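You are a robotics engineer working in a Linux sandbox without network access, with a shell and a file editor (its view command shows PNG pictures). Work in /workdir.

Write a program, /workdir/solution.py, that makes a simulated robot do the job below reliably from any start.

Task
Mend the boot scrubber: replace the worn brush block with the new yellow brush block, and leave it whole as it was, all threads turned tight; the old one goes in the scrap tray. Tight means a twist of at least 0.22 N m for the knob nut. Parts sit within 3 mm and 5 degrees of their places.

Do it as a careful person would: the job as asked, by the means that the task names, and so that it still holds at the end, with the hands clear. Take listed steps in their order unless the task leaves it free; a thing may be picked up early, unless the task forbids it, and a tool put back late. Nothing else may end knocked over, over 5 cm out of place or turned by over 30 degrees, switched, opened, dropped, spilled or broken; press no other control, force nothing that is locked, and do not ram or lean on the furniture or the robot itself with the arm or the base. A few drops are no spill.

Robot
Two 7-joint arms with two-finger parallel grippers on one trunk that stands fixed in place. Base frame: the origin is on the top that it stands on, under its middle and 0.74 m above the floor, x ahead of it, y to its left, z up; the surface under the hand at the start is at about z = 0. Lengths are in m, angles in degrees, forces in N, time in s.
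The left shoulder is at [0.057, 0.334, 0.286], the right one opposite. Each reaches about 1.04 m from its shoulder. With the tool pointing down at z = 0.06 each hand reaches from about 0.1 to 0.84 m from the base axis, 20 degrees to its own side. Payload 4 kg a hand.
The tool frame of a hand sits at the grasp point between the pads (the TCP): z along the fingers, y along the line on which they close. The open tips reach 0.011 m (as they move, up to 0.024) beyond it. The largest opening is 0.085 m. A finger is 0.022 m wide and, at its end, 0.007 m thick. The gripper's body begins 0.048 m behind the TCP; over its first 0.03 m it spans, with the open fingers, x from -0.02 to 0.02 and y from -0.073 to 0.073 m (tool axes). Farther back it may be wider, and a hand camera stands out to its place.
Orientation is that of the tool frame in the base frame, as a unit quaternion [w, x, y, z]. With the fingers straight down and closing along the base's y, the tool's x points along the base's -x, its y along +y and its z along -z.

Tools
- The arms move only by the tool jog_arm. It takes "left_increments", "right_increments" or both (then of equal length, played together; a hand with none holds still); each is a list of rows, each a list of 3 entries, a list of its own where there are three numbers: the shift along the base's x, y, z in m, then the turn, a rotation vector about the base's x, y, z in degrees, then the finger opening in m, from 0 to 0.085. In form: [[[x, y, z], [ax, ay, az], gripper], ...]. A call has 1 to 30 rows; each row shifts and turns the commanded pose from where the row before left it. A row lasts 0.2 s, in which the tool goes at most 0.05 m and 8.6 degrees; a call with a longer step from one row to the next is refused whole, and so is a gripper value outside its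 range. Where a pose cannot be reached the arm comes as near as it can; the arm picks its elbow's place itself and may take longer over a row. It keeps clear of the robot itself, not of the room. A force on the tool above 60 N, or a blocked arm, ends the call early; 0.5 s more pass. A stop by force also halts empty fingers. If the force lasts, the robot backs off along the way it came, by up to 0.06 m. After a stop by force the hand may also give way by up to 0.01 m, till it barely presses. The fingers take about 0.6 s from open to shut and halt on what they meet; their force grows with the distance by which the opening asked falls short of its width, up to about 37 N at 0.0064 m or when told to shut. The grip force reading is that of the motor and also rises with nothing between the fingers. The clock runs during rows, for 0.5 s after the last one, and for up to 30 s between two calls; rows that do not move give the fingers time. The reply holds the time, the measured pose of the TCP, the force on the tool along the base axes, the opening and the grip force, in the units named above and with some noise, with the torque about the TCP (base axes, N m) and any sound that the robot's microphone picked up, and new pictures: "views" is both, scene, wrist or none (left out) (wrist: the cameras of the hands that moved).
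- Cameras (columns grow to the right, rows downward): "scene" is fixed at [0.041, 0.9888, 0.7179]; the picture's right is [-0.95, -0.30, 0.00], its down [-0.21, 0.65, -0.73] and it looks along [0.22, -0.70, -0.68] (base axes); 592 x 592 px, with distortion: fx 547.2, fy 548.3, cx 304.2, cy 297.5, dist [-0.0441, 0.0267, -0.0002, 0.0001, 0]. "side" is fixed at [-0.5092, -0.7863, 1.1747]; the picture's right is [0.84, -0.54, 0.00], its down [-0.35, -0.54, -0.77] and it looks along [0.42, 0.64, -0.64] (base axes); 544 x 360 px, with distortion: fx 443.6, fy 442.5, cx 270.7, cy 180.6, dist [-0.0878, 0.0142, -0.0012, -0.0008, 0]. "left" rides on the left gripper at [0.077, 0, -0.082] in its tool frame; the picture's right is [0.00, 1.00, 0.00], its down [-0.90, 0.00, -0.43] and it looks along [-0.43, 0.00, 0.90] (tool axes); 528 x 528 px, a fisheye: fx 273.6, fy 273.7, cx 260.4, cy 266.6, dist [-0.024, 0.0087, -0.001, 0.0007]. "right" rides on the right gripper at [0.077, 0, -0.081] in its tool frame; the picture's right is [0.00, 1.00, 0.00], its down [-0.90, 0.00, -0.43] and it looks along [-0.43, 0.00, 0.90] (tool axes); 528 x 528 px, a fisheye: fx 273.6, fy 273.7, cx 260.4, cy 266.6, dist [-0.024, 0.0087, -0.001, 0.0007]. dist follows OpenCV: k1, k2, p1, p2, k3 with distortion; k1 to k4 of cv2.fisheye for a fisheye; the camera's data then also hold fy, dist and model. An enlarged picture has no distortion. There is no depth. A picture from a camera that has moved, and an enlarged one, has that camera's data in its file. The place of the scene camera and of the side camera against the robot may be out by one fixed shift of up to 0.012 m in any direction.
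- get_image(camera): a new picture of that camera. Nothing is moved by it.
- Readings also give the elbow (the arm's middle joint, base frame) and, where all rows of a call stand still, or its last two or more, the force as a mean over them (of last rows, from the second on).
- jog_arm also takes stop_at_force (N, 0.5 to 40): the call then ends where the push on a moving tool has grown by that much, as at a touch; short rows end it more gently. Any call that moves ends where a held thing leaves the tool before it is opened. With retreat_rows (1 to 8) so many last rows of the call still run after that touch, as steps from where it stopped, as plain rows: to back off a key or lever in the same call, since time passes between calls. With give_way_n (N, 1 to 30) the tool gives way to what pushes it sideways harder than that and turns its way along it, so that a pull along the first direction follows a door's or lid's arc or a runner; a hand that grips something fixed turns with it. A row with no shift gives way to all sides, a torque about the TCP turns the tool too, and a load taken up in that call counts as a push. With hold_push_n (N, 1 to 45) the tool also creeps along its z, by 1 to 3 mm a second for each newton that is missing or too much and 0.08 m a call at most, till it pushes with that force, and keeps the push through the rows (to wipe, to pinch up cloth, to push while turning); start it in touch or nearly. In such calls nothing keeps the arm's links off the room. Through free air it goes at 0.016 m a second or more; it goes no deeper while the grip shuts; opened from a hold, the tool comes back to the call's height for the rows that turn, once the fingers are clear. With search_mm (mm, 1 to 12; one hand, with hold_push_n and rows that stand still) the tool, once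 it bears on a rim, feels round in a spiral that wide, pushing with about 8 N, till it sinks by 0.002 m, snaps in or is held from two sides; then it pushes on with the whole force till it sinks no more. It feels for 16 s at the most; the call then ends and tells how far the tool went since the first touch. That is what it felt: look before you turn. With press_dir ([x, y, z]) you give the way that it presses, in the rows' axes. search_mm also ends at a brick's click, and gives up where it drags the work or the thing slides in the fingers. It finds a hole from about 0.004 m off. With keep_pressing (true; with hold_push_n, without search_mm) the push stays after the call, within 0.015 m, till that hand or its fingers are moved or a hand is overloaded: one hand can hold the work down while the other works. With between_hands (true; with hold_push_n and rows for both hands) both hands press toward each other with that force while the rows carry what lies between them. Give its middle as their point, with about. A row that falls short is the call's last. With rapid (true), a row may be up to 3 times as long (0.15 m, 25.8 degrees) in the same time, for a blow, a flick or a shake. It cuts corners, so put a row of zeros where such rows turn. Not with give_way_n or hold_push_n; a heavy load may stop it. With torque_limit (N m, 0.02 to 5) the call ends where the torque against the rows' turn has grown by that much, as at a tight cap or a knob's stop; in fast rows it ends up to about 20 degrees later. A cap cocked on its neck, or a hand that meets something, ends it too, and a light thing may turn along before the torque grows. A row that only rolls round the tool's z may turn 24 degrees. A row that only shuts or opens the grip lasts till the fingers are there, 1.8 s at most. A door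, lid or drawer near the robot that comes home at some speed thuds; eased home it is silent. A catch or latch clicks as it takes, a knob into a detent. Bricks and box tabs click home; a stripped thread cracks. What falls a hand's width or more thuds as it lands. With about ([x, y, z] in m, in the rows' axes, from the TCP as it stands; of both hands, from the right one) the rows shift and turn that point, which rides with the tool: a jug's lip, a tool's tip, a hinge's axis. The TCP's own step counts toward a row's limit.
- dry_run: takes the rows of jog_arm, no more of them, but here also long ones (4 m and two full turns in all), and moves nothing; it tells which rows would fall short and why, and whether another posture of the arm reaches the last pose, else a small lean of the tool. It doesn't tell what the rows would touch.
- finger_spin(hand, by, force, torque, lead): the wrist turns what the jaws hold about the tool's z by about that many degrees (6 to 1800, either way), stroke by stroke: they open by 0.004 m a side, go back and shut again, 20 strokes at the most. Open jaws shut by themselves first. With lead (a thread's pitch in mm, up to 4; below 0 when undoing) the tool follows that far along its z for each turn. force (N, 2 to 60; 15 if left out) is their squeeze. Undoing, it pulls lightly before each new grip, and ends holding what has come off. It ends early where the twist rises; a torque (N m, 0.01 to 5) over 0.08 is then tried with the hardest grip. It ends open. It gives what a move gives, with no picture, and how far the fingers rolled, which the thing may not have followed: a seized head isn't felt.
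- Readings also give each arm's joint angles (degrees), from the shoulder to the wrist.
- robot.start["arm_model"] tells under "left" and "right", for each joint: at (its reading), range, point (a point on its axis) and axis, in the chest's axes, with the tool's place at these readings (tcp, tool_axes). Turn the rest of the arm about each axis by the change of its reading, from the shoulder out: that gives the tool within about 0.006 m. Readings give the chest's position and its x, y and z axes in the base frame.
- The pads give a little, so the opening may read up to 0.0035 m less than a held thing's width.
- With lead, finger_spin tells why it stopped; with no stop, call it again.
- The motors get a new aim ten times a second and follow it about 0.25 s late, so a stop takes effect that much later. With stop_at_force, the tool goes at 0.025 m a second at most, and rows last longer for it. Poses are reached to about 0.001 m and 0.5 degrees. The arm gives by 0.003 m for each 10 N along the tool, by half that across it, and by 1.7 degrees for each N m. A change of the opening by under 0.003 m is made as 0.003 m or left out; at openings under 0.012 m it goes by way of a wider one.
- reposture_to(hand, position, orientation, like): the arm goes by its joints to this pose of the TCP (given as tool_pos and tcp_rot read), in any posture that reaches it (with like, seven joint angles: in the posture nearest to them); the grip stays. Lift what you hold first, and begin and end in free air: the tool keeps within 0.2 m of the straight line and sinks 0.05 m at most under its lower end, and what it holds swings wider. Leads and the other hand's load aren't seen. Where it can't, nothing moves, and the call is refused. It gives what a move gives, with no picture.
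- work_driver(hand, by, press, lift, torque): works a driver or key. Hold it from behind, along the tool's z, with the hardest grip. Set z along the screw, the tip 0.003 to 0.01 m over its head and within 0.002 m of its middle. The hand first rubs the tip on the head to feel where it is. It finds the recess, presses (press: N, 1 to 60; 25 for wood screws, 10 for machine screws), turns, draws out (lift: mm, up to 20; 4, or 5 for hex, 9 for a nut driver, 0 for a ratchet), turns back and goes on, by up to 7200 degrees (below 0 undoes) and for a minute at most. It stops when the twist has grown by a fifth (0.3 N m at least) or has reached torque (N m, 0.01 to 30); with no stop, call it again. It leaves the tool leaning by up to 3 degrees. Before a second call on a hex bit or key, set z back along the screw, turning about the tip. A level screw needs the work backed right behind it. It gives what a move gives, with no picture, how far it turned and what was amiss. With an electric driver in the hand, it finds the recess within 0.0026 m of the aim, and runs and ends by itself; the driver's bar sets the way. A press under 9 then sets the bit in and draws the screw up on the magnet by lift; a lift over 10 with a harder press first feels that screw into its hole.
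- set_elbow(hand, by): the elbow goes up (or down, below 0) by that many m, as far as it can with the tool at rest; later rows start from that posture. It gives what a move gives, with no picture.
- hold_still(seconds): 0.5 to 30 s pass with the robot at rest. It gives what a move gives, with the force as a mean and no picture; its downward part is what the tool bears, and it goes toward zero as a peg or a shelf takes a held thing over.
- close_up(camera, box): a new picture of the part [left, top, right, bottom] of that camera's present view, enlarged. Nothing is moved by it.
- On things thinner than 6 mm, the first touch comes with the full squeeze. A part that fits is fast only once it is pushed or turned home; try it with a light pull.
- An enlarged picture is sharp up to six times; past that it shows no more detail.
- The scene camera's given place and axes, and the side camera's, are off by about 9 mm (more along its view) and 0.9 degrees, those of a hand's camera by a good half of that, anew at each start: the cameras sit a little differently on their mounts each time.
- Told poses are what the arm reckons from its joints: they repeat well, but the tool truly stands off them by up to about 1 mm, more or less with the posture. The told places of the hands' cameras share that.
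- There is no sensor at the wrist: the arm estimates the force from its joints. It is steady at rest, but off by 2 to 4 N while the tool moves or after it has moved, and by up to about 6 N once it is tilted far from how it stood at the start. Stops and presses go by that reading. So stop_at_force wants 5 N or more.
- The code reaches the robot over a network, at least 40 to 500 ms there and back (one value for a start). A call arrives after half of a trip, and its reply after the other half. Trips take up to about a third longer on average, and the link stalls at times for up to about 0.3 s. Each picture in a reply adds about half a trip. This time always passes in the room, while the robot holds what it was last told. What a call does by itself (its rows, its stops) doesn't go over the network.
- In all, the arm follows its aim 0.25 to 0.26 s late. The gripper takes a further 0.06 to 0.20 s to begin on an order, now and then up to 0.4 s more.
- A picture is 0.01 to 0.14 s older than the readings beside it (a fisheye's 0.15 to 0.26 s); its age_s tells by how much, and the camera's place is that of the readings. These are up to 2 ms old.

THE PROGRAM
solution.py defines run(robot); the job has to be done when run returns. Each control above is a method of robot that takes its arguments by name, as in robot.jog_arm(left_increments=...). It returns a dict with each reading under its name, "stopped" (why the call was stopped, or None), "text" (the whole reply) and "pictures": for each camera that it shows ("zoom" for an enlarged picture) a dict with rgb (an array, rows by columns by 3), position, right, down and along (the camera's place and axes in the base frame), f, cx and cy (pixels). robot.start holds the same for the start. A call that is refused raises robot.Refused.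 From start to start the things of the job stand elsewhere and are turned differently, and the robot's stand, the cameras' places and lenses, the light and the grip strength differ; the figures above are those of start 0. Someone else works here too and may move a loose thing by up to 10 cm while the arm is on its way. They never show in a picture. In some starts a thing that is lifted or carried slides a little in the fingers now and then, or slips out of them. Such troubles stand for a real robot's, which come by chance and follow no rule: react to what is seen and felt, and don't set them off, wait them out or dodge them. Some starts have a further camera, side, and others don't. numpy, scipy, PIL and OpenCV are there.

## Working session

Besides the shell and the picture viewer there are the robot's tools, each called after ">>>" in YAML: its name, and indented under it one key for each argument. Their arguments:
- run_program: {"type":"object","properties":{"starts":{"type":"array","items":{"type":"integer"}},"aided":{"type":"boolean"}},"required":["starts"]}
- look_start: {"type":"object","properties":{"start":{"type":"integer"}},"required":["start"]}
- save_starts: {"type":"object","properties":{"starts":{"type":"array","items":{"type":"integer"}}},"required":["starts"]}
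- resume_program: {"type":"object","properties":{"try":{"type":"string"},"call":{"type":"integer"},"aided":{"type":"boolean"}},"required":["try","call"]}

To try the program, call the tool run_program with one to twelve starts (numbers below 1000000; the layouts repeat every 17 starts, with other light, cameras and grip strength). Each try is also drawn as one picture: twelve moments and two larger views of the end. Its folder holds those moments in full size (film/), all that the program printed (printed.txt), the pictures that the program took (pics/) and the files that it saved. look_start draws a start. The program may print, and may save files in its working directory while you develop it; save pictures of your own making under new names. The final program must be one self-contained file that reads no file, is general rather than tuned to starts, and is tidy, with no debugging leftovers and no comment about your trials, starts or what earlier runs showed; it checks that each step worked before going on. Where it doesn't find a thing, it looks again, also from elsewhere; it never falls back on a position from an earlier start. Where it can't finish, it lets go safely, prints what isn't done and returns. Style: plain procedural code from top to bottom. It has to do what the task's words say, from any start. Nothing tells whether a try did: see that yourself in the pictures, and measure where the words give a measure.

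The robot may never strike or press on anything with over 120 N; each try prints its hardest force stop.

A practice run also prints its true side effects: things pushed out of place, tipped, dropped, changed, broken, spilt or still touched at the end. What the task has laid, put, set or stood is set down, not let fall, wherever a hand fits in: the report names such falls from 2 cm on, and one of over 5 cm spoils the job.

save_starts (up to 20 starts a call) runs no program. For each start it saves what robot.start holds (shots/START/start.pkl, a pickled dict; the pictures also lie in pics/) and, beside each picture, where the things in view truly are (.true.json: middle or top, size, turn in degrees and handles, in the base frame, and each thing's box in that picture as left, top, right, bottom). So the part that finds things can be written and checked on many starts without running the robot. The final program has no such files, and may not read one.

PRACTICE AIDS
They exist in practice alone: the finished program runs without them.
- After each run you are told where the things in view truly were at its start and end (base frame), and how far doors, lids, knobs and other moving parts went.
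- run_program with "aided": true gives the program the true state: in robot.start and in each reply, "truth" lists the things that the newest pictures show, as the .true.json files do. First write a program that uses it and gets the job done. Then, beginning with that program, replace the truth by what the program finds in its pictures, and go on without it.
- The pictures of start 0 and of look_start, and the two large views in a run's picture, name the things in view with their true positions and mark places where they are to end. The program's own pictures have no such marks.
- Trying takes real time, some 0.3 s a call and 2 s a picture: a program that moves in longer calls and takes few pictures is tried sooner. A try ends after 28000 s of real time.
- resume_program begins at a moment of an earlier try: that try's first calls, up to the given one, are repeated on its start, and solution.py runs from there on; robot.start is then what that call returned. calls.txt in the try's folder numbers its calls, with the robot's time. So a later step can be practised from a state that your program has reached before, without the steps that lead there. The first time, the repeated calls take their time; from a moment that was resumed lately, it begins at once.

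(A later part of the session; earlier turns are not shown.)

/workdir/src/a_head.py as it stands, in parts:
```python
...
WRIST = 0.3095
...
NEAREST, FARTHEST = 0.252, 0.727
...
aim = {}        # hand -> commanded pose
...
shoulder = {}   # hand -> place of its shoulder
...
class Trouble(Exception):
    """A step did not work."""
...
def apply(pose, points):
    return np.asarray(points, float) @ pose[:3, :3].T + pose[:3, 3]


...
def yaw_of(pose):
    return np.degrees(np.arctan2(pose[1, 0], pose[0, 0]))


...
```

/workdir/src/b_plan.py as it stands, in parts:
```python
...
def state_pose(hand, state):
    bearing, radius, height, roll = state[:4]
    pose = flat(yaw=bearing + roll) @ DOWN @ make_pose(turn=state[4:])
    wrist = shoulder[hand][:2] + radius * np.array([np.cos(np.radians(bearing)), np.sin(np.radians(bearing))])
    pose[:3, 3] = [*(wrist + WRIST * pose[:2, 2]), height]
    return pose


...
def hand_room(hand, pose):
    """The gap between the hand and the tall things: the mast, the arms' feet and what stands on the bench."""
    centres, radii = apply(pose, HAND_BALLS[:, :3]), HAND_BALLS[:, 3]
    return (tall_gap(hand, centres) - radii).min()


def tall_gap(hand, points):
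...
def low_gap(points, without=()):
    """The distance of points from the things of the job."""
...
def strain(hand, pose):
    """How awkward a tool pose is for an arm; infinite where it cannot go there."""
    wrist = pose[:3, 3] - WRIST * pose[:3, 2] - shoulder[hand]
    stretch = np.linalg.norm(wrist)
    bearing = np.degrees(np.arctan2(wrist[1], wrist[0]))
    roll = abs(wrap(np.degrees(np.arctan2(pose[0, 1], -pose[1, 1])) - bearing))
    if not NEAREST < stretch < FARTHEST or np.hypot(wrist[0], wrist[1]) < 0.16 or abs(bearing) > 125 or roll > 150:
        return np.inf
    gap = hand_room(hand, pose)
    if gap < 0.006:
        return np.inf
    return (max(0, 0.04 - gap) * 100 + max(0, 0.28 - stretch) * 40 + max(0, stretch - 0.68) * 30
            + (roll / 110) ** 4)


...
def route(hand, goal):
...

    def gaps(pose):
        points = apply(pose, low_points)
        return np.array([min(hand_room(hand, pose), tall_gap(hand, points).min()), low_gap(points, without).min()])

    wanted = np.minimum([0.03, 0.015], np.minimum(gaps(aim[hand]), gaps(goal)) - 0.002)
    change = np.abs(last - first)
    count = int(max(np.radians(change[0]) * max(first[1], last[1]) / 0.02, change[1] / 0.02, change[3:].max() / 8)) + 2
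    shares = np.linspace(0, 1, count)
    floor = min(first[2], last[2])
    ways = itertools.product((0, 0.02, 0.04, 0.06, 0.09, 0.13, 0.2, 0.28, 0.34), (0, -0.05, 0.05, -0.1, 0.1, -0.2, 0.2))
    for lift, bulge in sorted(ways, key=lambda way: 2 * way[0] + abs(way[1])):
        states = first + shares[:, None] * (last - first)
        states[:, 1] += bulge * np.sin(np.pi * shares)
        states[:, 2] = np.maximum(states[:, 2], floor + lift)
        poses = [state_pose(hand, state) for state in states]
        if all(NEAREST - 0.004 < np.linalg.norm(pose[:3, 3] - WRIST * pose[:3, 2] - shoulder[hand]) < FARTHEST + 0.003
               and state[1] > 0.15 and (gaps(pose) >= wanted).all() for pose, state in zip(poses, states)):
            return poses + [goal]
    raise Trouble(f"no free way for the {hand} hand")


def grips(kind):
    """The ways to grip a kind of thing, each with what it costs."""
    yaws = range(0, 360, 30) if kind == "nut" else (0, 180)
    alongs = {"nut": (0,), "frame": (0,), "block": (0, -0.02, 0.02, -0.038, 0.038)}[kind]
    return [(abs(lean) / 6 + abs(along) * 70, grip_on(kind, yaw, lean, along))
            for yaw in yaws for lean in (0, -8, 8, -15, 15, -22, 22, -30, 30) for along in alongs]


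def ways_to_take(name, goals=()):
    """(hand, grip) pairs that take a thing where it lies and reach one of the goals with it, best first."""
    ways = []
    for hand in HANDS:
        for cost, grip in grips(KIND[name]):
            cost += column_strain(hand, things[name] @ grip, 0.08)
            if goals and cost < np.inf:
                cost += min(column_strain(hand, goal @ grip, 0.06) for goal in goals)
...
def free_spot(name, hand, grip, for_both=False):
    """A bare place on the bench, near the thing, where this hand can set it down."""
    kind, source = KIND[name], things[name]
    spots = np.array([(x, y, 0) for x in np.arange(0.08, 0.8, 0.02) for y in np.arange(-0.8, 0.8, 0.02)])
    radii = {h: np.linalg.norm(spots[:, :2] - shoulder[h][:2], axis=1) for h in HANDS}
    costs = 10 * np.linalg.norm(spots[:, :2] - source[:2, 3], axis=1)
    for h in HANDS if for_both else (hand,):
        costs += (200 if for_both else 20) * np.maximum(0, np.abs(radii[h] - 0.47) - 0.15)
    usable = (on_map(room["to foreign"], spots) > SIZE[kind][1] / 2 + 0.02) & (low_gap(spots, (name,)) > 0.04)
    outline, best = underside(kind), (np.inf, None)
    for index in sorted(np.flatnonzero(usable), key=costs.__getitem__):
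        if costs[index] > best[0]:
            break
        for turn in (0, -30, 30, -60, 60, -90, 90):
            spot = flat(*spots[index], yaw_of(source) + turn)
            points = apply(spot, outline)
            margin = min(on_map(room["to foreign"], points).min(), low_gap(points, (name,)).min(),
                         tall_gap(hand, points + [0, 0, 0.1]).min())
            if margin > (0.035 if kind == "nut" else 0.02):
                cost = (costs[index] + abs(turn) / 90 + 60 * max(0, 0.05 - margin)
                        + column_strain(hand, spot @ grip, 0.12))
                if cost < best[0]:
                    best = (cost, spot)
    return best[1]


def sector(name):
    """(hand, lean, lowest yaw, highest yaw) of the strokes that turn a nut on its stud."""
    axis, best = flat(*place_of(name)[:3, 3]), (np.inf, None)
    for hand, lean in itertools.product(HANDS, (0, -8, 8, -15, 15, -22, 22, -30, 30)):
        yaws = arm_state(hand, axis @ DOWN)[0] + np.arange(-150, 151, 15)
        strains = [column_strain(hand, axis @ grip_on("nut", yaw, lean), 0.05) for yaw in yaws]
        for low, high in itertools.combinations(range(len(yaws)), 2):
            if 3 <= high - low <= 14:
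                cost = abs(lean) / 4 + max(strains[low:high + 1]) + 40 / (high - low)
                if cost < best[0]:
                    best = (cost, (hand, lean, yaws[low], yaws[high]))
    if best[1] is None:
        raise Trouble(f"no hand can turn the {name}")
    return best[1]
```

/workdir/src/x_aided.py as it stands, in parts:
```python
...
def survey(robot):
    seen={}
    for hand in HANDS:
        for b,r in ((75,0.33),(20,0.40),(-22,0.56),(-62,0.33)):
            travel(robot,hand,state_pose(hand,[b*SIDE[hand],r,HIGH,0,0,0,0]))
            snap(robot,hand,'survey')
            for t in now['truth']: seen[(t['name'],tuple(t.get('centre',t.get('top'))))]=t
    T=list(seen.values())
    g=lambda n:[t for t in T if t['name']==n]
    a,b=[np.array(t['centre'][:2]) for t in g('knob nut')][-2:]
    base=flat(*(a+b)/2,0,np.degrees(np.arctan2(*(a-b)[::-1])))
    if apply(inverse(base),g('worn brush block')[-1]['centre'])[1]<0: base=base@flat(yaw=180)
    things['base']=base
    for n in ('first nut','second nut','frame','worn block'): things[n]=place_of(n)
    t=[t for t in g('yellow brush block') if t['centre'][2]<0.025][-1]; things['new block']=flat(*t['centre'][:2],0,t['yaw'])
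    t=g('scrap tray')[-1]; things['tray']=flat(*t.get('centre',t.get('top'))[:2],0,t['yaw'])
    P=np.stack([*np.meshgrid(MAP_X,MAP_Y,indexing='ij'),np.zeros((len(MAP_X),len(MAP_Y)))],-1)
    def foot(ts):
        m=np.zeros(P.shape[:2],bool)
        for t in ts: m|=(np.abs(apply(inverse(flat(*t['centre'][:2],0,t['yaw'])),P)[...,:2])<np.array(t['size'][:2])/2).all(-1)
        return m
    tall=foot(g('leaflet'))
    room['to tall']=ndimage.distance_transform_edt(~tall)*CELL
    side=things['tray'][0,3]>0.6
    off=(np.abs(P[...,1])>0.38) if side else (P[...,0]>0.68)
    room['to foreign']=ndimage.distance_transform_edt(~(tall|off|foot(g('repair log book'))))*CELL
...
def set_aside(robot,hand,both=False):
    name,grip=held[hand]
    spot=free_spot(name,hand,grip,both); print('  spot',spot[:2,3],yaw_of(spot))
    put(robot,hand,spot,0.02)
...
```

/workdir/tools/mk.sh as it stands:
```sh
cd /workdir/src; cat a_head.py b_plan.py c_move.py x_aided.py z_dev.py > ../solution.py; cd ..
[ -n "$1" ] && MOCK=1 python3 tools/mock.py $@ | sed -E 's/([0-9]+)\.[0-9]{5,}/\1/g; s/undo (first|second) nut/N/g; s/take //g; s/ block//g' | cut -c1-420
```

```bash
cd /workdir; python3 - <<'E'
s=open('src/b_plan.py').read()
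a=s.index("    def gaps(pose):");b=s.index("def grips(kind)")
s=s[:a]+'''    def gaps(pose):
        points = apply(pose, low_points)
        return np.array([min(hand_room(hand, pose), tall_gap(hand, points).min()), low_gap(points, without).min()])

    at_ends = np.minimum(gaps(aim[hand]), gaps(goal)) - 0.002
    needed, wanted = np.minimum([0.008, 0.015], at_ends), min(0.035, at_ends[0])
    change = np.abs(last - first)
    count = int(max(np.radians(change[0]) * max(first[1], last[1]) / 0.02, change[1] / 0.02, change[3:].max() / 8)) + 2
    shares = np.linspace(0, 1, count)
    middle = np.sqrt(np.abs(np.sin(np.pi * shares)))
    ways = itertools.product((0, 0.02, 0.04, 0.06, 0.09, 0.13, 0.2, 0.28, 0.34),
                             (0, -0.04, 0.04, -0.08, 0.08, -0.14, 0.14, -0.22, 0.22), (0, 1))
    best = (np.inf, None)
    for cost, lift, bulge, unroll in sorted((2 * a + abs(b) + 0.1 * c, a, b, c) for a, b, c in ways):
        if cost >= best[0]:
            break
        states = first + shares[:, None] * (last - first)
        states[:, 1] += bulge * middle
        states[:, 2] = np.maximum(states[:, 2], min(first[2], last[2]) + lift)
        states[:, 3] *= 1 - unroll * middle
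        poses, tightest = [], wanted
        for state in states:
            pose = state_pose(hand, state)
            stretch = np.linalg.norm(pose[:3, 3] - WRIST * pose[:3, 2] - shoulder[hand])
            if not NEAREST - 0.004 < stretch < FARTHEST + 0.003 or state[1] < 0.15 or ((gap := gaps(pose)) < needed).any():
                break
            poses.append(pose)
            tightest = min(tightest, gap[0])
        else:
            best = min(best, (cost + 8 * (wanted - tightest), poses), key=lambda way: way[0])
    if best[1] is None:
        raise Trouble(f"no free way for the {hand} hand")
    return best[1] + [goal]


'''+s[b:]
s=s.replace('''    usable = (on_map''','''    costs += 20 * np.maximum(0, 0.14 - tall_gap(hand, spots + [0, 0, 0.1]))
    usable = (on_map''')
open('src/b_plan.py','w').write(s)
s=open('src/x_aided.py').read()
s=s.replace("(np.abs(P[...,1])>0.38)","(np.abs(P[...,1]-0.045)>0.375)")
s=s.replace("print('  spot',spot[:2,3],yaw_of(spot))","print('spot',spot[:2,3].round(2))")
open('src/x_aided.py','w').write(s)
E
bash tools/mk.sh $(seq 0 16) | sed 's/ True//g; s/, -\?0.0\] 0.0/]/g'
```

```text
== 0 7.4 N right 0 -16 163 42 | spot [0.1 0.16] | N left 0 -155 54 151 | spot [0.3 0. ] | frame right [0.58, 18.56] 271 | spot [ 0.38 -0.16] | worn left [0.25, -39.25, -15.0] -0.003 321 | new right [0.29, -77.05] 367 | frame right [0.36, 31.1] 401 | TROUBLE no free way for the right hand 2098 | 
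== 1 7.2 N left 0 -140 69 41 | spot [0.54 0.18] | N left 0 -157 52 157 | spot [0.38 0.22] | frame left [0.4, 28.34] 256 | spot [0.52 0.3 ] | worn left [0.34, 26.15, 8.0] -0.002 278 | new right [0.48, 3.76] 305 | frame left [0.46, -9.55] 359 | 
== 2 4.1 N left 0 -84 125 41 | spot [0.4 0.54] | N right 0 -33 176 149 | spot [0.2 0.12] | frame right [0.69, -4.6] 264 | spot [0.38 0.08] | worn left [0.27, 40.02, -22.0] 0.004 286 | new right [0.31, -100.94, 0.0] -0.0 327 | frame right [0.52, 13.83] 363 | 
== 3 4.7 N left 0 -94 115 42 | spot [0.4 0.64] | N right 0 -33 176 152 | spot [0.2 0.04] | frame right [0.62, 0.77] 265 | spot [ 0.44 -0.08] | worn left [0.26, -42.4, -30.0] -0.026 290 | new right [0.3, 41.2] 342 | frame right [0.45, 38.74] 376 | 
== 4 5.9 N right 0 -95 114 41 | spot [0.3 0.08] | N left 0 -178 31 139 | spot [ 0.08 -0.16] | frame right [0.34, -11.74] 263 | spot [ 0.48 -0.48] | worn right [0.31, -20.65, 8.0] -0.002 310 | new right [0.31, 51.0, -0.0] -0.0 340 | frame right [0.45, 50.63] 374 | 
== 5 7.9 N right 0 -67 142 42 | spot [0.32 0.24] | N left 0 -147 62 142 | spot [0.42 0.24] | frame left [0.47, 28.31] 264 | spot [0.62 0.28] | worn left [0.41, 26.47, 8.0] -0.002 286 | new right [0.46, -31.5, -0.0] -0.0 312 | frame left [0.56, 0.17] 365 | 
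== 6 5.7 N right 0 -30 179 41 | spot [0.34 0.2 ] | N left 0 -178 31 139 | spot [ 0.2 -0.2] | frame left [0.32, -24.05, -0.0] -0.0 264 | spot [ 0.38 -0.02] | worn right [0.33, 14.94, 8.0] -0.002 285 | new right [0.3, -25.12, 0.0] -0.0 331 | frame right [0.45, 45.2] 369 | 
== 7 6.1 N left 0 -167 42 42 | spot [0.38 0.28] | N left 0 -108 41 158 | spot [ 0.3 -0.28] | frame left [0.44, -28.51, -0.0] -0.0 277 | spot [0.5 0.36] | worn right [0.26, 9.56] 305 | new right [0.25, 3.03, -8.0] 0.002 345 | frame left [0.44, -75.04, 0.0] -0.0 382 | 
== 8 8.3 N right 0 -28 166 41 | spot [0.12 0.16] | N left 0 -177 32 142 | spot [ 0.3 -0.26] | frame left [0.41, -1.54, -0.0] -0.0 270 | spot [0.48 0.22] | worn right [0.27, 34.79] 294 | new left [0.71, 108.07, -22.0] -0.004 337 | frame left [0.43, -59.33, -0.0] -0.0 402 | 
== 9 14.2 N left 0 -138 71 41 | spot [0.54 0.2 ] | N right 0 -36 173 156 | spot [0.24 0.04] | frame left [0.36, -9.08] 279 | spot [0.64 0.3 ] | worn left [0.33, -17.13, 8.0] -0.002 320 | new right [0.46, 24.39, 0.0] -0.0 347 | frame left [0.58, -7.39] 399 | 
== 10 8.2 N right 0 -21 158 41 | spot [0.14 0.12] | N left 0 -177 32 144 | spot [ 0.38 -0.18] | frame left [0.45, -12.77, -0.0] -0.0 271 | spot [0.46 0.42] | worn right [0.26, 33.87] 302 | new right [0.25, -16.87, -8.0] -0.002 341 | frame left [0.41, -95.61, -0.0] -0.0 378 | 
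== 11 6.3 N left -22 -25 94 42 | spot [0.16 0.64] | N right 0 -39 170 232 | spot [0.32 0.1 ] | frame right [0.68, 40.16] 346 | spot [ 0.44 -0.04] | worn left [0.28, -28.91, -30.0] -0.006 370 | new left [0.5, -20.69, -22.0] -0.042 421 | frame right [0.48, 46.07] 462 | 
== 12 7.3 N right 0 -51 143 41 | spot [0.3 0.02] | N left 0 -124 85 143 | spot [0.38 0.34] | frame left [0.43, -28.75] 256 | spot [0.66 0.3 ] | worn left [0.41, -36.51, 8.0] -0.002 283 | new left [0.41, 2.05, -0.0] -0.0 308 | frame left [0.6, 3.96] 342 | 
== 13 9.9 N left 0 -126 83 41 | spot [0.64 0.24] | N right 0 -38 171 155 | spot [0.18 0.18] | frame right [0.61, -66.15] 277 | spot [0.32 0. ] | worn left [0.33, 9.77, 8.0] -0.002 306 | new left [0.53, 6.46, -22.0] 0.042 348 | frame left [0.42, 41.14] 383 | 
== 14 5.9 N right 0 -31 133 41 | spot [ 0.34 -0.06] | N right 0 -21 158 155 | spot [ 0.32 -0.14] | frame right [0.48, 10.97] 259 | spot [ 0.48 -0.18] | worn left [0.26, -31.36, -8.0] -0.002 285 | new left [0.51, -58.51, -8.0] -0.002 331 | frame right [0.45, 63.04] 370 | 
== 15 5.2 N right 15 61 136 42 | spot [0.08 0.16] | N right 0 -35 174 269 | spot [0.3 0.06] | frame right [0.63, 17.6] 367 | spot [ 0.5 -0.16] | worn left [0.26, -31.78, -30.0] -0.006 394 | new right [0.37, -87.82, -0.0] -0.0 449 | frame right [0.47, 70.29] 487 | TROUBLE no free way for the right hand 1889 | 
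== 16 10.7 N right 0 -26 183 41 | spot [0.08 0.14] | N left 0 -164 45 139 | spot [ 0.34 -0.22] | frame left [0.39, 21.01, 0.0] -0.0 263 | spot [0.5 0.26] | worn right [0.31, 74.26] 288 | new left [0.65, 26.26, 0.0] -0.0 329 | frame left [0.45, -64.13, 0.0] -0.0 392 | 
```

```bash
cd /workdir; python3 - <<'E'
s=open('src/b_plan.py').read()
s=s.replace("costs += 20 * np.maximum(0, 0.14 - tall_gap(hand, spots + [0, 0, 0.1]))","costs += 30 * np.maximum(0, 0.22 - spots[:, 0])")
s=s.replace("40 / (high - low)","60 / (high - low)")
s=s.replace("max(0, 0.04 - gap) * 100","max(0, 0.03 - gap) * 120")
s=s.replace("60 * max(0, 0.05 - margin)","60 * max(0, 0.04 - margin)")
s=s.replace("for turn in (0, -30, 30, -60, 60, -90, 90):","for turn in (0, -20, 20, -45, 45, -70, 70, -90, 90, -120, 120):").replace("abs(turn) / 90","abs(turn) / 200")
open('src/b_plan.py','w').write(s)
E
bash tools/mk.sh 0 2 3 7 8 10 11 15 | sed 's/ True//g; s/, -\?0.0\] 0.0/]/g'
```

```text
== 0 9.1 N right 0 -31 178 42 | spot [0.3 0. ] | N left 0 -155 54 142 | spot [ 0.36 -0.06] | frame right [0.58, 18.56] 259 | spot [ 0.46 -0.16] | worn left [0.25, -39.25, -15.0] -0.003 313 | new right [0.29, -77.05] 360 | frame right [0.43, 46.05] 395 | TROUBLE no free way for the right hand 2187 | 
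== 2 3.6 N left 0 -84 125 41 | spot [0.4 0.52] | N right 0 -33 176 149 | spot [0.22 0.12] | frame right [0.69, -4.6] 265 | spot [0.38 0.08] | worn left [0.27, 40.02, -22.0] 0.004 287 | new right [0.31, -100.94, 0.0] -0.0 327 | frame right [0.52, 13.83] 363 | 
== 3 4.5 N left 0 -94 115 42 | spot [0.38 0.44] | N right 0 -33 176 150 | spot [0.22 0.04] | frame right [0.62, 0.77] 264 | spot [ 0.44 -0.06] | worn left [0.26, -42.4, -30.0] -0.026 288 | new right [0.3, 41.2] 340 | frame right [0.47, 36.69] 375 | 
== 7 7.0 N left 0 -167 42 42 | spot [0.36 0.22] | N left 0 -108 56 157 | spot [ 0.32 -0.22] | frame left [0.44, -28.51, -0.0] -0.0 275 | spot [0.44 0.34] | worn right [0.26, 9.56] 302 | new right [0.25, 3.03, -8.0] 0.002 341 | frame left [0.38, -57.65, -0.0] -0.0 378 | 
== 8 8.7 N right 0 -28 166 41 | spot [0.3 0.08] | N left 0 -177 32 143 | spot [ 0.26 -0.26] | frame left [0.41, -1.54, -0.0] -0.0 267 | spot [0.44 0.2 ] | worn right [0.27, 34.79] 291 | new left [0.71, 108.07, -22.0] -0.004 333 | frame left [0.4, -75.12, -0.0] -0.0 399 | 
== 10 8.0 N right 0 -36 173 41 | spot [0.22 0.12] | N left 0 -177 32 139 | spot [ 0.38 -0.2 ] | frame left [0.45, -12.77, -0.0] -0.0 266 | spot [0.46 0.4 ] | worn right [0.26, 33.87] 293 | new right [0.25, -16.87, -8.0] -0.002 332 | frame left [0.41, -72.86, -0.0] -0.0 369 | 
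== 11 5.6 N left -22 -25 94 42 | spot [0.36 0.44] | N right 0 -39 170 232 | spot [0.32 0.12] | frame right [0.68, 40.16] 347 | spot [ 0.36 -0.02] | worn left [0.28, -28.91, -30.0] -0.006 370 | new left [0.5, -20.69, -22.0] -0.042 421 | frame right [0.43, -2.52] 462 | 
== 15 4.7 N right 15 61 136 42 | spot [0.36 0.08] | N right 0 -35 174 267 | spot [0.28 0.06] | frame right [0.63, 17.6] 364 | spot [ 0.48 -0.08] | worn left [0.26, -31.78, -30.0] -0.006 391 | new right [0.37, -87.82, -0.0] -0.0 447 | frame right [0.49, -29.35] 485 | TROUBLE no free way for the right hand 1884 | 
```

```bash
cd /workdir; python3 - <<'E'
s=open('src/b_plan.py').read()
s=s.replace('''        states[:, 2] = np.maximum(states[:, 2], min(first[2], last[2]) + lift)
''','''        ceiling = (shoulder[hand][2] - WRIST * np.cos(np.radians(states[:, 5]))
                   + np.sqrt(np.maximum(FARTHEST ** 2 - states[:, 1] ** 2, 0)))
        states[:, 2] = np.minimum(np.maximum(states[:, 2], min(first[2], last[2]) + lift), ceiling)
''')
open('src/b_plan.py','w').write(s)
E
bash tools/mk.sh 0 15 | sed 's/ True//g; s/, -\?0.0\] 0.0/]/g'
```

```text
== 0 9.2 N right 0 -31 178 42 | spot [0.3 0. ] | N left 0 -155 54 142 | spot [ 0.36 -0.06] | frame right [0.58, 18.56] 259 | spot [ 0.46 -0.16] | worn left [0.25, -39.25, -15.0] -0.003 313 | new right [0.29, -77.05] 360 | frame right [0.43, 46.05] 395 | 
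== 15 6.1 N right 15 61 136 42 | spot [0.36 0.08] | N right 0 -35 174 267 | spot [0.28 0.06] | frame right [0.63, 17.6] 364 | spot [ 0.48 -0.08] | worn left [0.26, -31.78, -30.0] -0.006 391 | new right [0.37, -87.82, -0.0] -0.0 447 | frame right [0.49, -29.35] 485 | 
```

>>> run_program:
  starts: [17,18,24,25,28,30,32,22]
  aided: true

```text
start 17: the program ran to its end; ended at 407 s after 184 calls; force stops 0; side effects: none; picture: runs/007_start17/film.png
truly, at the start (base frame, m): scrubber base middle [0.254, 0.218, 0.021], turned -91.0 degrees; yellow brush block middle [0.293, 0.217, 0.029], turned -91.0 degrees; yellow brush block middle [0.173, -0.063, 0.022], turned -10.0 degrees; clamp frame middle [0.254, 0.218, 0.048], turned -91.0 degrees; knob nut middle [0.256, 0.34, 0.045], turned -91.0 degrees; knob nut middle [0.252, 0.096, 0.045], turned -91.0 degrees; worn brush block middle [0.215, 0.219, 0.029], turned -91.0 degrees; scrap tray top [0.21, 0.595, 0.004], turned -90.0 degrees; leaflet middle [0.544, 0.233, 0.133], turned -94.0 degrees; scrap tray middle [0.21, 0.595, 0.018], turned -90.0 degrees
truly, at the end (base frame, m): scrubber base middle [0.253, 0.218, 0.021], turned -91.0 degrees; yellow brush block middle [0.292, 0.217, 0.029], turned -91.0 degrees; yellow brush block middle [0.173, -0.063, 0.022], turned -10.0 degrees; clamp frame middle [0.5, -0.16, 0.023], turned -90.0 degrees; knob nut middle [0.3, 0.0, 0.016], turned -7.0 degrees; knob nut middle [0.36, -0.06, 0.016], turned -8.0 degrees; worn brush block middle [0.214, 0.219, 0.029], turned -91.0 degrees; scrap tray top [0.21, 0.595, 0.004], turned -90.0 degrees; leaflet middle [0.544, 0.233, 0.133], turned -94.0 degrees; scrap tray middle [0.21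, 0.595, 0.018], turned -90.0 degrees
ts allow a turn about the tool's z of: [210.0, -140.0]
chest position: [0.0001, 0.0001, 0.2858]
chest axes: [[1.0, 0.0, 0.0], [0.0, 1.0, 0.0], [0.0, 0.0, 1.0]]

start 18: the program ran to its end; ended at 1458 s after 558 calls; force stops 0; side effects: none; picture: runs/007_start18/film.png
truly, at the start (base frame, m): scrubber base middle [0.361, 0.063, 0.021], turned 167.0 degrees; yellow brush block middle [0.352, 0.026, 0.029], turned 167.0 degrees; yellow brush block middle [0.058, 0.153, 0.022], turned 94.0 degrees; clamp frame middle [0.361, 0.063, 0.048], turned 167.0 degrees; knob nut middle [0.479, 0.035, 0.045], turned 167.0 degrees; knob nut middle [0.242, 0.091, 0.045], turned 167.0 degrees; worn brush block middle [0.37, 0.101, 0.029], turned 167.0 degrees; scrap tray top [0.745, 0.09, 0.004], turned 180.0 degrees; leaflet middle [0.368, -0.216, 0.133], turned 169.0 degrees
truly, at the end (base frame, m): scrubber base middle [0.36, 0.064, 0.021], turned 167.0 degrees; yellow brush block middle [0.351, 0.026, 0.029], turned 167.0 degrees; yellow brush block middle [0.37, 0.101, 0.029], turned -14.0 degrees; clamp frame middle [0.361, 0.065, 0.048], turned 167.0 degrees; knob nut middle [0.559, -0.019, 0.016], turned -84.0 degrees; knob nut middle [0.093, 0.086, 0.016], turned -69.0 degrees; worn brush block middle [0.745, 0.09, 0.026], turned -180.0 degrees; scrap tray top [0.745, 0.09, 0.004], turned 180.0 degrees; scrap tray middle [0.745, 0.09, 0.018], turned 180.0 degrees; leaflet middle [0.368, -0.216, 0.133], turned 169.0 degrees; recorder lid middle [0.075, -0.77, 0.021], turned 0.0 degrees; leaflet middle [0.38, -0.536, 0.133], turned 0.0 degrees
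nt stopped first nut 0.03382005706136998 [-1.1, -0.3, 0.3]
  held gripped first nut [ -1.   -0.2 -33.8] tilt 0 w 0.0 1457.2
TROUBLE lost first nut 1457.2 taken

start 24: the program ran to its end; ended at 883 s after 457 calls; force stops 0; side effects: none; picture: runs/007_start24/film.png
truly, at the start (base frame, m): scrubber base middle [0.192, -0.09, 0.021], turned -101.0 degrees; yellow brush block middle [0.23, -0.098, 0.029], turned -101.0 degrees; yellow brush block middle [0.253, -0.403, 0.022], turned -17.0 degrees; clamp frame middle [0.192, -0.09, 0.048], turned -101.0 degrees; knob nut middle [0.215, 0.029, 0.045], turned -101.0 degrees; knob nut middle [0.168, -0.21, 0.045], turned -101.0 degrees; worn brush block middle [0.153, -0.083, 0.029], turned -101.0 degrees; scrap tray top [0.21, 0.245, 0.004], turned -90.0 degrees; leaflet middle [0.52, -0.062, 0.133], turned -83.0 degrees; leaflet middle [0.836, -0.12, 0.133], turned 90.0 degrees; repair log book middle [0.27, -0.685, 0.009], turned -93.0 degrees
truly, at the end (base frame, m): scrubber base middle [0.193, -0.09, 0.021], turned -101.0 degrees; yellow brush block middle [0.232, -0.097, 0.029], turned -101.0 degrees; yellow brush block middle [0.154, -0.082, 0.029], turned 79.0 degrees; clamp frame middle [0.193, -0.092, 0.049], turned -101.0 degrees; knob nut middle [0.216, 0.029, 0.048], turned 54.0 degrees; knob nut middle [0.169, -0.21, 0.044], turned 134.0 degrees; worn brush block middle [0.21, 0.245, 0.026], turned -90.0 degrees; scrap tray top [0.209, 0.245, 0.004], turned -90.0 degrees; repair log book middle [0.27, -0.685, 0.009], turned -93.0 degrees
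51 [-5, 55]
    0.21 [-8, 55]
    0.42 [-11, 55]
    0.57 [-13, 55]
    0.5 [-16, 55]
    0.57 [-19, 55]
    0.52 [-22, 55]
    0.57 [-25, 55]
   released 0.03

start 25: the program ran to its end; ended at 1482 s after 557 calls; force stops 0; side effects: none; picture: runs/007_start25/film.png
truly, at the start (base frame, m): scrubber base middle [0.184, -0.064, 0.021], turned -74.0 degrees; yellow brush block middle [0.222, -0.053, 0.029], turned -74.0 degrees; yellow brush block middle [0.219, -0.405, 0.022], turned -141.0 degrees; clamp frame middle [0.184, -0.064, 0.048], turned -74.0 degrees; knob nut middle [0.151, 0.053, 0.045], turned -74.0 degrees; knob nut middle [0.218, -0.181, 0.045], turned -74.0 degrees; worn brush block middle [0.147, -0.075, 0.029], turned -74.0 degrees; scrap tray top [0.26, 0.295, 0.004], turned -90.0 degrees; leaflet middle [0.555, -0.201, 0.133], turned -94.0 degrees; repair log book middle [0.32, -0.635, 0.009], turned -93.0 degrees
truly, at the end (base frame, m): scrubber base middle [0.184, -0.064, 0.021], turned -74.0 degrees; yellow brush block middle [0.221, -0.053, 0.029], turned -74.0 degrees; yellow brush block middle [0.147, -0.075, 0.029], turned 106.0 degrees; clamp frame middle [0.193, -0.064, 0.055], turned -78.0 degrees; knob nut middle [0.084, 0.098, 0.016], turned 83.0 degrees; knob nut middle [0.218, -0.181, 0.044], turned -110.0 degrees; worn brush block middle [0.259, 0.295, 0.026], turned -90.0 degrees; scrap tray top [0.26, 0.295, 0.004], turned -90.0 degrees; repair log book middle [0.32, -0.635, 0.009], turned -93.0 degrees
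    -0.06 [-23, -36]
    0.0 [-23, -36]
    0.02 [-23, -36]
    -0.04 [-23, -36]
    0.11 [-23, -36]
    0.11 [-23, -36]
    -0.01 [-23, -36]
   released -0.01

start 28: the program ran to its end; ended at 537 s after 234 calls; force stops 0; side effects: none; picture: runs/007_start28/film.png
truly, at the start (base frame, m): scrubber base middle [0.256, 0.32, 0.021], turned -66.0 degrees; yellow brush block middle [0.292, 0.335, 0.029], turned -66.0 degrees; yellow brush block middle [0.126, -0.016, 0.022], turned 71.0 degrees; clamp frame middle [0.256, 0.32, 0.048], turned -66.0 degrees; knob nut middle [0.207, 0.432, 0.045], turned -66.0 degrees; knob nut middle [0.304, 0.208, 0.045], turned -66.0 degrees; worn brush block middle [0.22, 0.304, 0.029], turned -66.0 degrees; scrap tray top [0.31, 0.645, 0.004], turned -90.0 degrees; leaflet middle [0.541, 0.361, 0.133], turned -88.0 degrees; scrap tray middle [0.31, 0.645, 0.018], turned -90.0 degrees; repair log book middle [0.37, -0.285, 0.009], turned -93.0 degrees
truly, at the end (base frame, m): scrubber base middle [0.255, 0.32, 0.021], turned -67.0 degrees; yellow brush block middle [0.291, 0.335, 0.029], turned -67.0 degrees; yellow brush block middle [0.126, -0.016, 0.022], turned 71.0 degrees; clamp frame middle [0.359, -0.02, 0.023], turned -136.0 degrees; knob nut middle [0.36, 0.441, 0.016], turned 70.0 degrees; knob nut middle [0.32, 0.12, 0.016], turned 45.0 degrees; worn brush block middle [0.31, 0.645, 0.026], turned 90.0 degrees; scrap tray top [0.31, 0.645, 0.004], turned -90.0 degrees; leaflet middle [0.541, 0.361, 0.133], turned -88.0 degrees
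ints allow a turn about the tool's z of: [220.0, -140.0]
chest position: [0.0001, -0.0, 0.2859]
chest axes: [[1.0, 0.0, 0.0], [0.0, 1.0, 0.0], [0.0, 0.0, 1.0]]

start 30: the program ran to its end; ended at 1674 s after 635 calls; force stops 0; side effects: none; picture: runs/007_start30/film.png
truly, at the start (base frame, m): scrubber base middle [0.403, 0.17, 0.021], turned 169.0 degrees; yellow brush block middle [0.396, 0.131, 0.029], turned 169.0 degrees; yellow brush block middle [0.11, -0.036, 0.022], turned -73.0 degrees; clamp frame middle [0.403, 0.17, 0.048], turned 169.0 degrees; knob nut middle [0.523, 0.147, 0.045], turned 169.0 degrees; knob nut middle [0.283, 0.192, 0.045], turned 169.0 degrees; worn brush block middle [0.41, 0.208, 0.029], turned 169.0 degrees; scrap tray top [0.745, 0.09, 0.004], turned 180.0 degrees; leaflet middle [0.48, -0.23, 0.133], turned -165.0 degrees
truly, at the end (base frame, m): scrubber base middle [0.401, 0.169, 0.021], turned 169.0 degrees; yellow brush block middle [0.395, 0.131, 0.029], turned 169.0 degrees; yellow brush block middle [0.409, 0.207, 0.029], turned -11.0 degrees; clamp frame middle [0.4, 0.169, 0.051], turned 169.0 degrees; knob nut middle [0.521, 0.147, 0.053], turned -22.0 degrees; knob nut middle [0.282, 0.192, 0.044], turned 18.0 degrees; worn brush block middle [0.745, 0.09, 0.026], turned 180.0 degrees; scrap tray top [0.745, 0.09, 0.004], turned 180.0 degrees; recorder lid middle [0.075, -0.77, 0.021], turned 0.0 degrees; leaflet middle [0.38, -0.536, 0.133], turned 0.0 degrees
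first nut [-0.9  0.7  0.9] tilt 0 w 0.0326 695.8
  stroke 210 -0.02 [(0.054, -40), (0.044, 28)]
  stroke 420 0.02 [(0.054, -70), (0.044, 28)]
   released -0.05

start 32: the program ran to its end; ended at 419 s after 210 calls; force stops 0; side effects: none; picture: runs/007_start32/film.png
truly, at the start (base frame, m): scrubber base middle [0.236, 0.276, 0.021], turned -89.0 degrees; yellow brush block middle [0.275, 0.277, 0.029], turned -89.0 degrees; yellow brush block middle [0.21, 0.004, 0.022], turned 158.0 degrees; clamp frame middle [0.236, 0.276, 0.048], turned -89.0 degrees; knob nut middle [0.233, 0.398, 0.045], turned -89.0 degrees; knob nut middle [0.239, 0.154, 0.045], turned -89.0 degrees; worn brush block middle [0.197, 0.275, 0.029], turned -89.0 degrees; scrap tray top [0.21, 0.645, 0.004], turned -90.0 degrees; leaflet middle [0.512, 0.256, 0.133], turned -76.0 degrees; scrap tray middle [0.21, 0.645, 0.018], turned -90.0 degrees
truly, at the end (base frame, m): scrubber base middle [0.314, 0.03, 0.021], turned -107.0 degrees; yellow brush block middle [0.351, 0.019, 0.029], turned -107.0 degrees; yellow brush block middle [0.197, -0.117, 0.022], turned 163.0 degrees; clamp frame middle [0.314, 0.029, 0.048], turned -107.0 degrees; knob nut middle [0.418, 0.173, 0.016], turned -40.0 degrees; knob nut middle [0.278, -0.087, 0.045], turned -107.0 degrees; worn brush block middle [0.277, 0.042, 0.029], turned -107.0 degrees; scrap tray top [0.21, 0.645, 0.004], turned -90.0 degrees; leaflet middle [0.514, 0.257, 0.133], turned -76.0 degrees; scrap tray middle [0.21, 0.645, 0.018], turned -90.0 degrees
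d nut high 0.18 tilt 180 324.9
  pull 2100 0.0036 0.5 0.2
  held lifted second nut [189.7   0.2 -49.1] tilt 180 w 0.0 419.0
TROUBLE lost second nut 419.0 taken

start 22: the program ran to its end; ended at 818 s after 390 calls; force stops 0; side effects: none; picture: runs/007_start22/film.png
truly, at the start (base frame, m): scrubber base middle [0.452, 0.074, 0.021], turned 175.0 degrees; yellow brush block middle [0.448, 0.035, 0.029], turned 175.0 degrees; yellow brush block middle [0.12, 0.125, 0.022], turned -129.0 degrees; clamp frame middle [0.452, 0.074, 0.048], turned 175.0 degrees; knob nut middle [0.573, 0.063, 0.045], turned 175.0 degrees; knob nut middle [0.33, 0.084, 0.045], turned 175.0 degrees; worn brush block middle [0.455, 0.113, 0.029], turned 175.0 degrees; scrap tray top [0.745, 0.09, 0.004], turned 180.0 degrees; leaflet middle [0.372, -0.17, 0.133], turned 180.0 degrees
truly, at the end (base frame, m): scrubber base middle [0.452, 0.074, 0.021], turned 175.0 degrees; yellow brush block middle [0.449, 0.035, 0.029], turned 175.0 degrees; yellow brush block middle [0.456, 0.113, 0.029], turned 175.0 degrees; clamp frame middle [0.45, 0.074, 0.051], turned 175.0 degrees; knob nut middle [0.573, 0.064, 0.052], turned -69.0 degrees; knob nut middle [0.33, 0.085, 0.044], turned -41.0 degrees; worn brush block middle [0.745, 0.09, 0.026], turned 180.0 degrees; scrap tray top [0.745, 0.09, 0.004], turned 180.0 degrees; recorder lid middle [0.075, -0.77, 0.021], turned 0.0 degrees; leaflet middle [0.38, -0.536, 0.133], turned 0.0 degrees
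  0.12 [-46, -36]
    -0.21 [-49, -36]
    -0.07 [-52, -36]
    -0.3 [-55, -36]
    -0.06 [-58, -36]
    -0.3 [-61, -36]
    -0.19 [-64, -36]
   released -0.21
```

```bash
cd /workdir; ls runs; ls runs/007_start17
```

```text
002_start1
003_start4
004_start4
005_start21
005_start4
006_start4
007_start17
007_start18
007_start22
007_start24
007_start25
007_start28
007_start30
007_start32
calls.txt
film
film.png
log.pkl
out.txt
pics
printed.txt
solution.py
```

```bash
cd /workdir && ls runs | tail -20 && ls runs/007_start17 && wc -l src/*.py && for s in 17 28; do echo == $s; tail -n 30 runs/007_start$s/out.txt | cut -c1-260; done
```

```text
002_start1
003_start4
004_start4
005_start21
005_start4
006_start4
007_start17
007_start18
007_start22
007_start24
007_start25
007_start28
007_start30
007_start32
calls.txt
film
film.png
log.pkl
out.txt
pics
printed.txt
solution.py
  130 src/a_head.py
  192 src/b_plan.py
   77 src/c_move.py
  196 src/x_aided.py
   34 src/z_dev.py
  629 total
== 17
  held hover first nut [-0.7  0.3 -2.9] tilt 4 w 0.0333 189.0
  put first nut left 0.0033 [-2.0, 1.8, 2.3] 191.5
  held down first nut [-0.4  0.4 -2.3] tilt 3 w 0.0333 191.5
undo second nut left 0 -155.6553158393398 54.3446841606602 195.1
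  pull 2100 0.0005 -3.6 -13.2
  pull 2310 0.0042 -1.4 -1.6
  held lifted second nut [-0.1  0.3 -4.4] tilt 0 w 0.0329 318.6
spot [ 0.36 -0.06]
  held hover second nut [-0.   0.8 -3.7] tilt 0 w 0.0329 324.1
  put second nut left 0.0039 [1.5, 1.1, 4.1] 326.4
  held down second nut [ 0.7  1.  -3.9] tilt 0 w 0.0329 326.4
take frame right [0.58, 18.55, -0.0] 0.0 True 330.1
  held gripped frame [-0.5  0.2  3.7] tilt 0 w 0.008 366.8
  lift True [-1.0, 0.7, -2.2]
  held lifted frame [-0.8 -0.2  4.3] tilt 0 w 0.008 369.2
spot [ 0.5  -0.16]
  held hover frame [-1.3  0.3  3.8] tilt 0 w 0.008 378.5
  put frame left -0.0035 [-0.3, 1.2, -2.0] 381.1
  held down frame [-0.2  0.4  3.5] tilt 0 w 0.008 381.1
take worn block left [0.25, -39.24, -15.0] -0.003 True 384.9
TROUBLE the left hand stopped: out of reach 406.6 -0.605, -0.002]
right_contact_force: [-1.1, 0.1, 0.5]
right_torque: [-0.05, -0.1, 0.0]
right_grip_width: 0.0851
right_grip_force: 0.1
right_joint angles: [-67.5, 2.2, 7.9, 92.6, -0.2, 85.4, 1.0]
right_elbow: [0.062, -0.348, 0.7058]
left joints allow a turn about the tool's z of: [210.0, -140.0]
chest position: [0.0001, 0.0001, 0.2858]
chest axes: [[1.0, 0.0, 0.0], [0.0, 1.0, 0.0], [0.0, 0.0, 1.0]]
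== 28
  put second nut left 0.0044 [-0.4, 0.2, 3.4] 411.3
  held down second nut [ 0.3  0.5 -4.4] tilt 0 w 0.0328 411.3
take frame right [0.68, 40.15, -0.0] 0.0 True 415.6
  descent stopped frame 0.002346422412635052 [0.3, 0.3, 2.4]
  held gripped frame [-0.6  0.  -2.7] tilt 0 w 0.008 453.1
  lift True [1.9, -0.2, -4.0]
  held lifted frame [ 0.3  0.1 -2.6] tilt 0 w 0.008 456.0
spot [ 0.36 -0.02]
  held hover frame [-0.6  0.4 -2.4] tilt 0 w 0.008 462.4
  put frame left 0.0027 [0.6, -0.2, 0.9] 465.2
  held down frame [-0.4  0.9 -2.7] tilt 0 w 0.008 465.2
take worn block left [0.28, -28.88, -30.0] -0.006 True 469.4
  held gripped worn block [-0.2 -0.4 -0.1] tilt 0 w 0.05 497.4
  lift True [-0.1, 1.0, 0.4]
  held lifted worn block [ 0.3 -0.  -0.2] tilt 0 w 0.05 500.3
  held hover worn block [ 0.5 -0.5 -3.1] tilt 1 w 0.05 513.8
  held near worn block [ 0.1  0.2 -3.3] tilt 1 w 0.05 516.0
  put worn block left 0.0037 [-1.8, -1.5, -0.9] 518.8
  held down worn block [ 0.4  0.4 -3.7] tilt 0 w 0.05 518.8
take new block left [0.5, -20.67, -22.0] -0.042 True 523.2
TROUBLE the left hand stopped: out of reach 536.8 0.607, -0.003]
right_contact_force: [1.0, -1.0, -1.3]
right_torque: [0.37, 0.1, -0.19]
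right_grip_width: 0.0853
right_grip_force: 0.1
right_joint angles: [-45.0, 2.0, 31.8, 93.3, -0.9, 85.4, 2.0]
right_elbow: [0.0679, -0.3471, 0.706]
left joints allow a turn about the tool's z of: [220.0, -140.0]
chest position: [0.0001, -0.0, 0.2859]
chest axes: [[1.0, 0.0, 0.0], [0.0, 1.0, 0.0], [0.0, 0.0, 1.0]]
```

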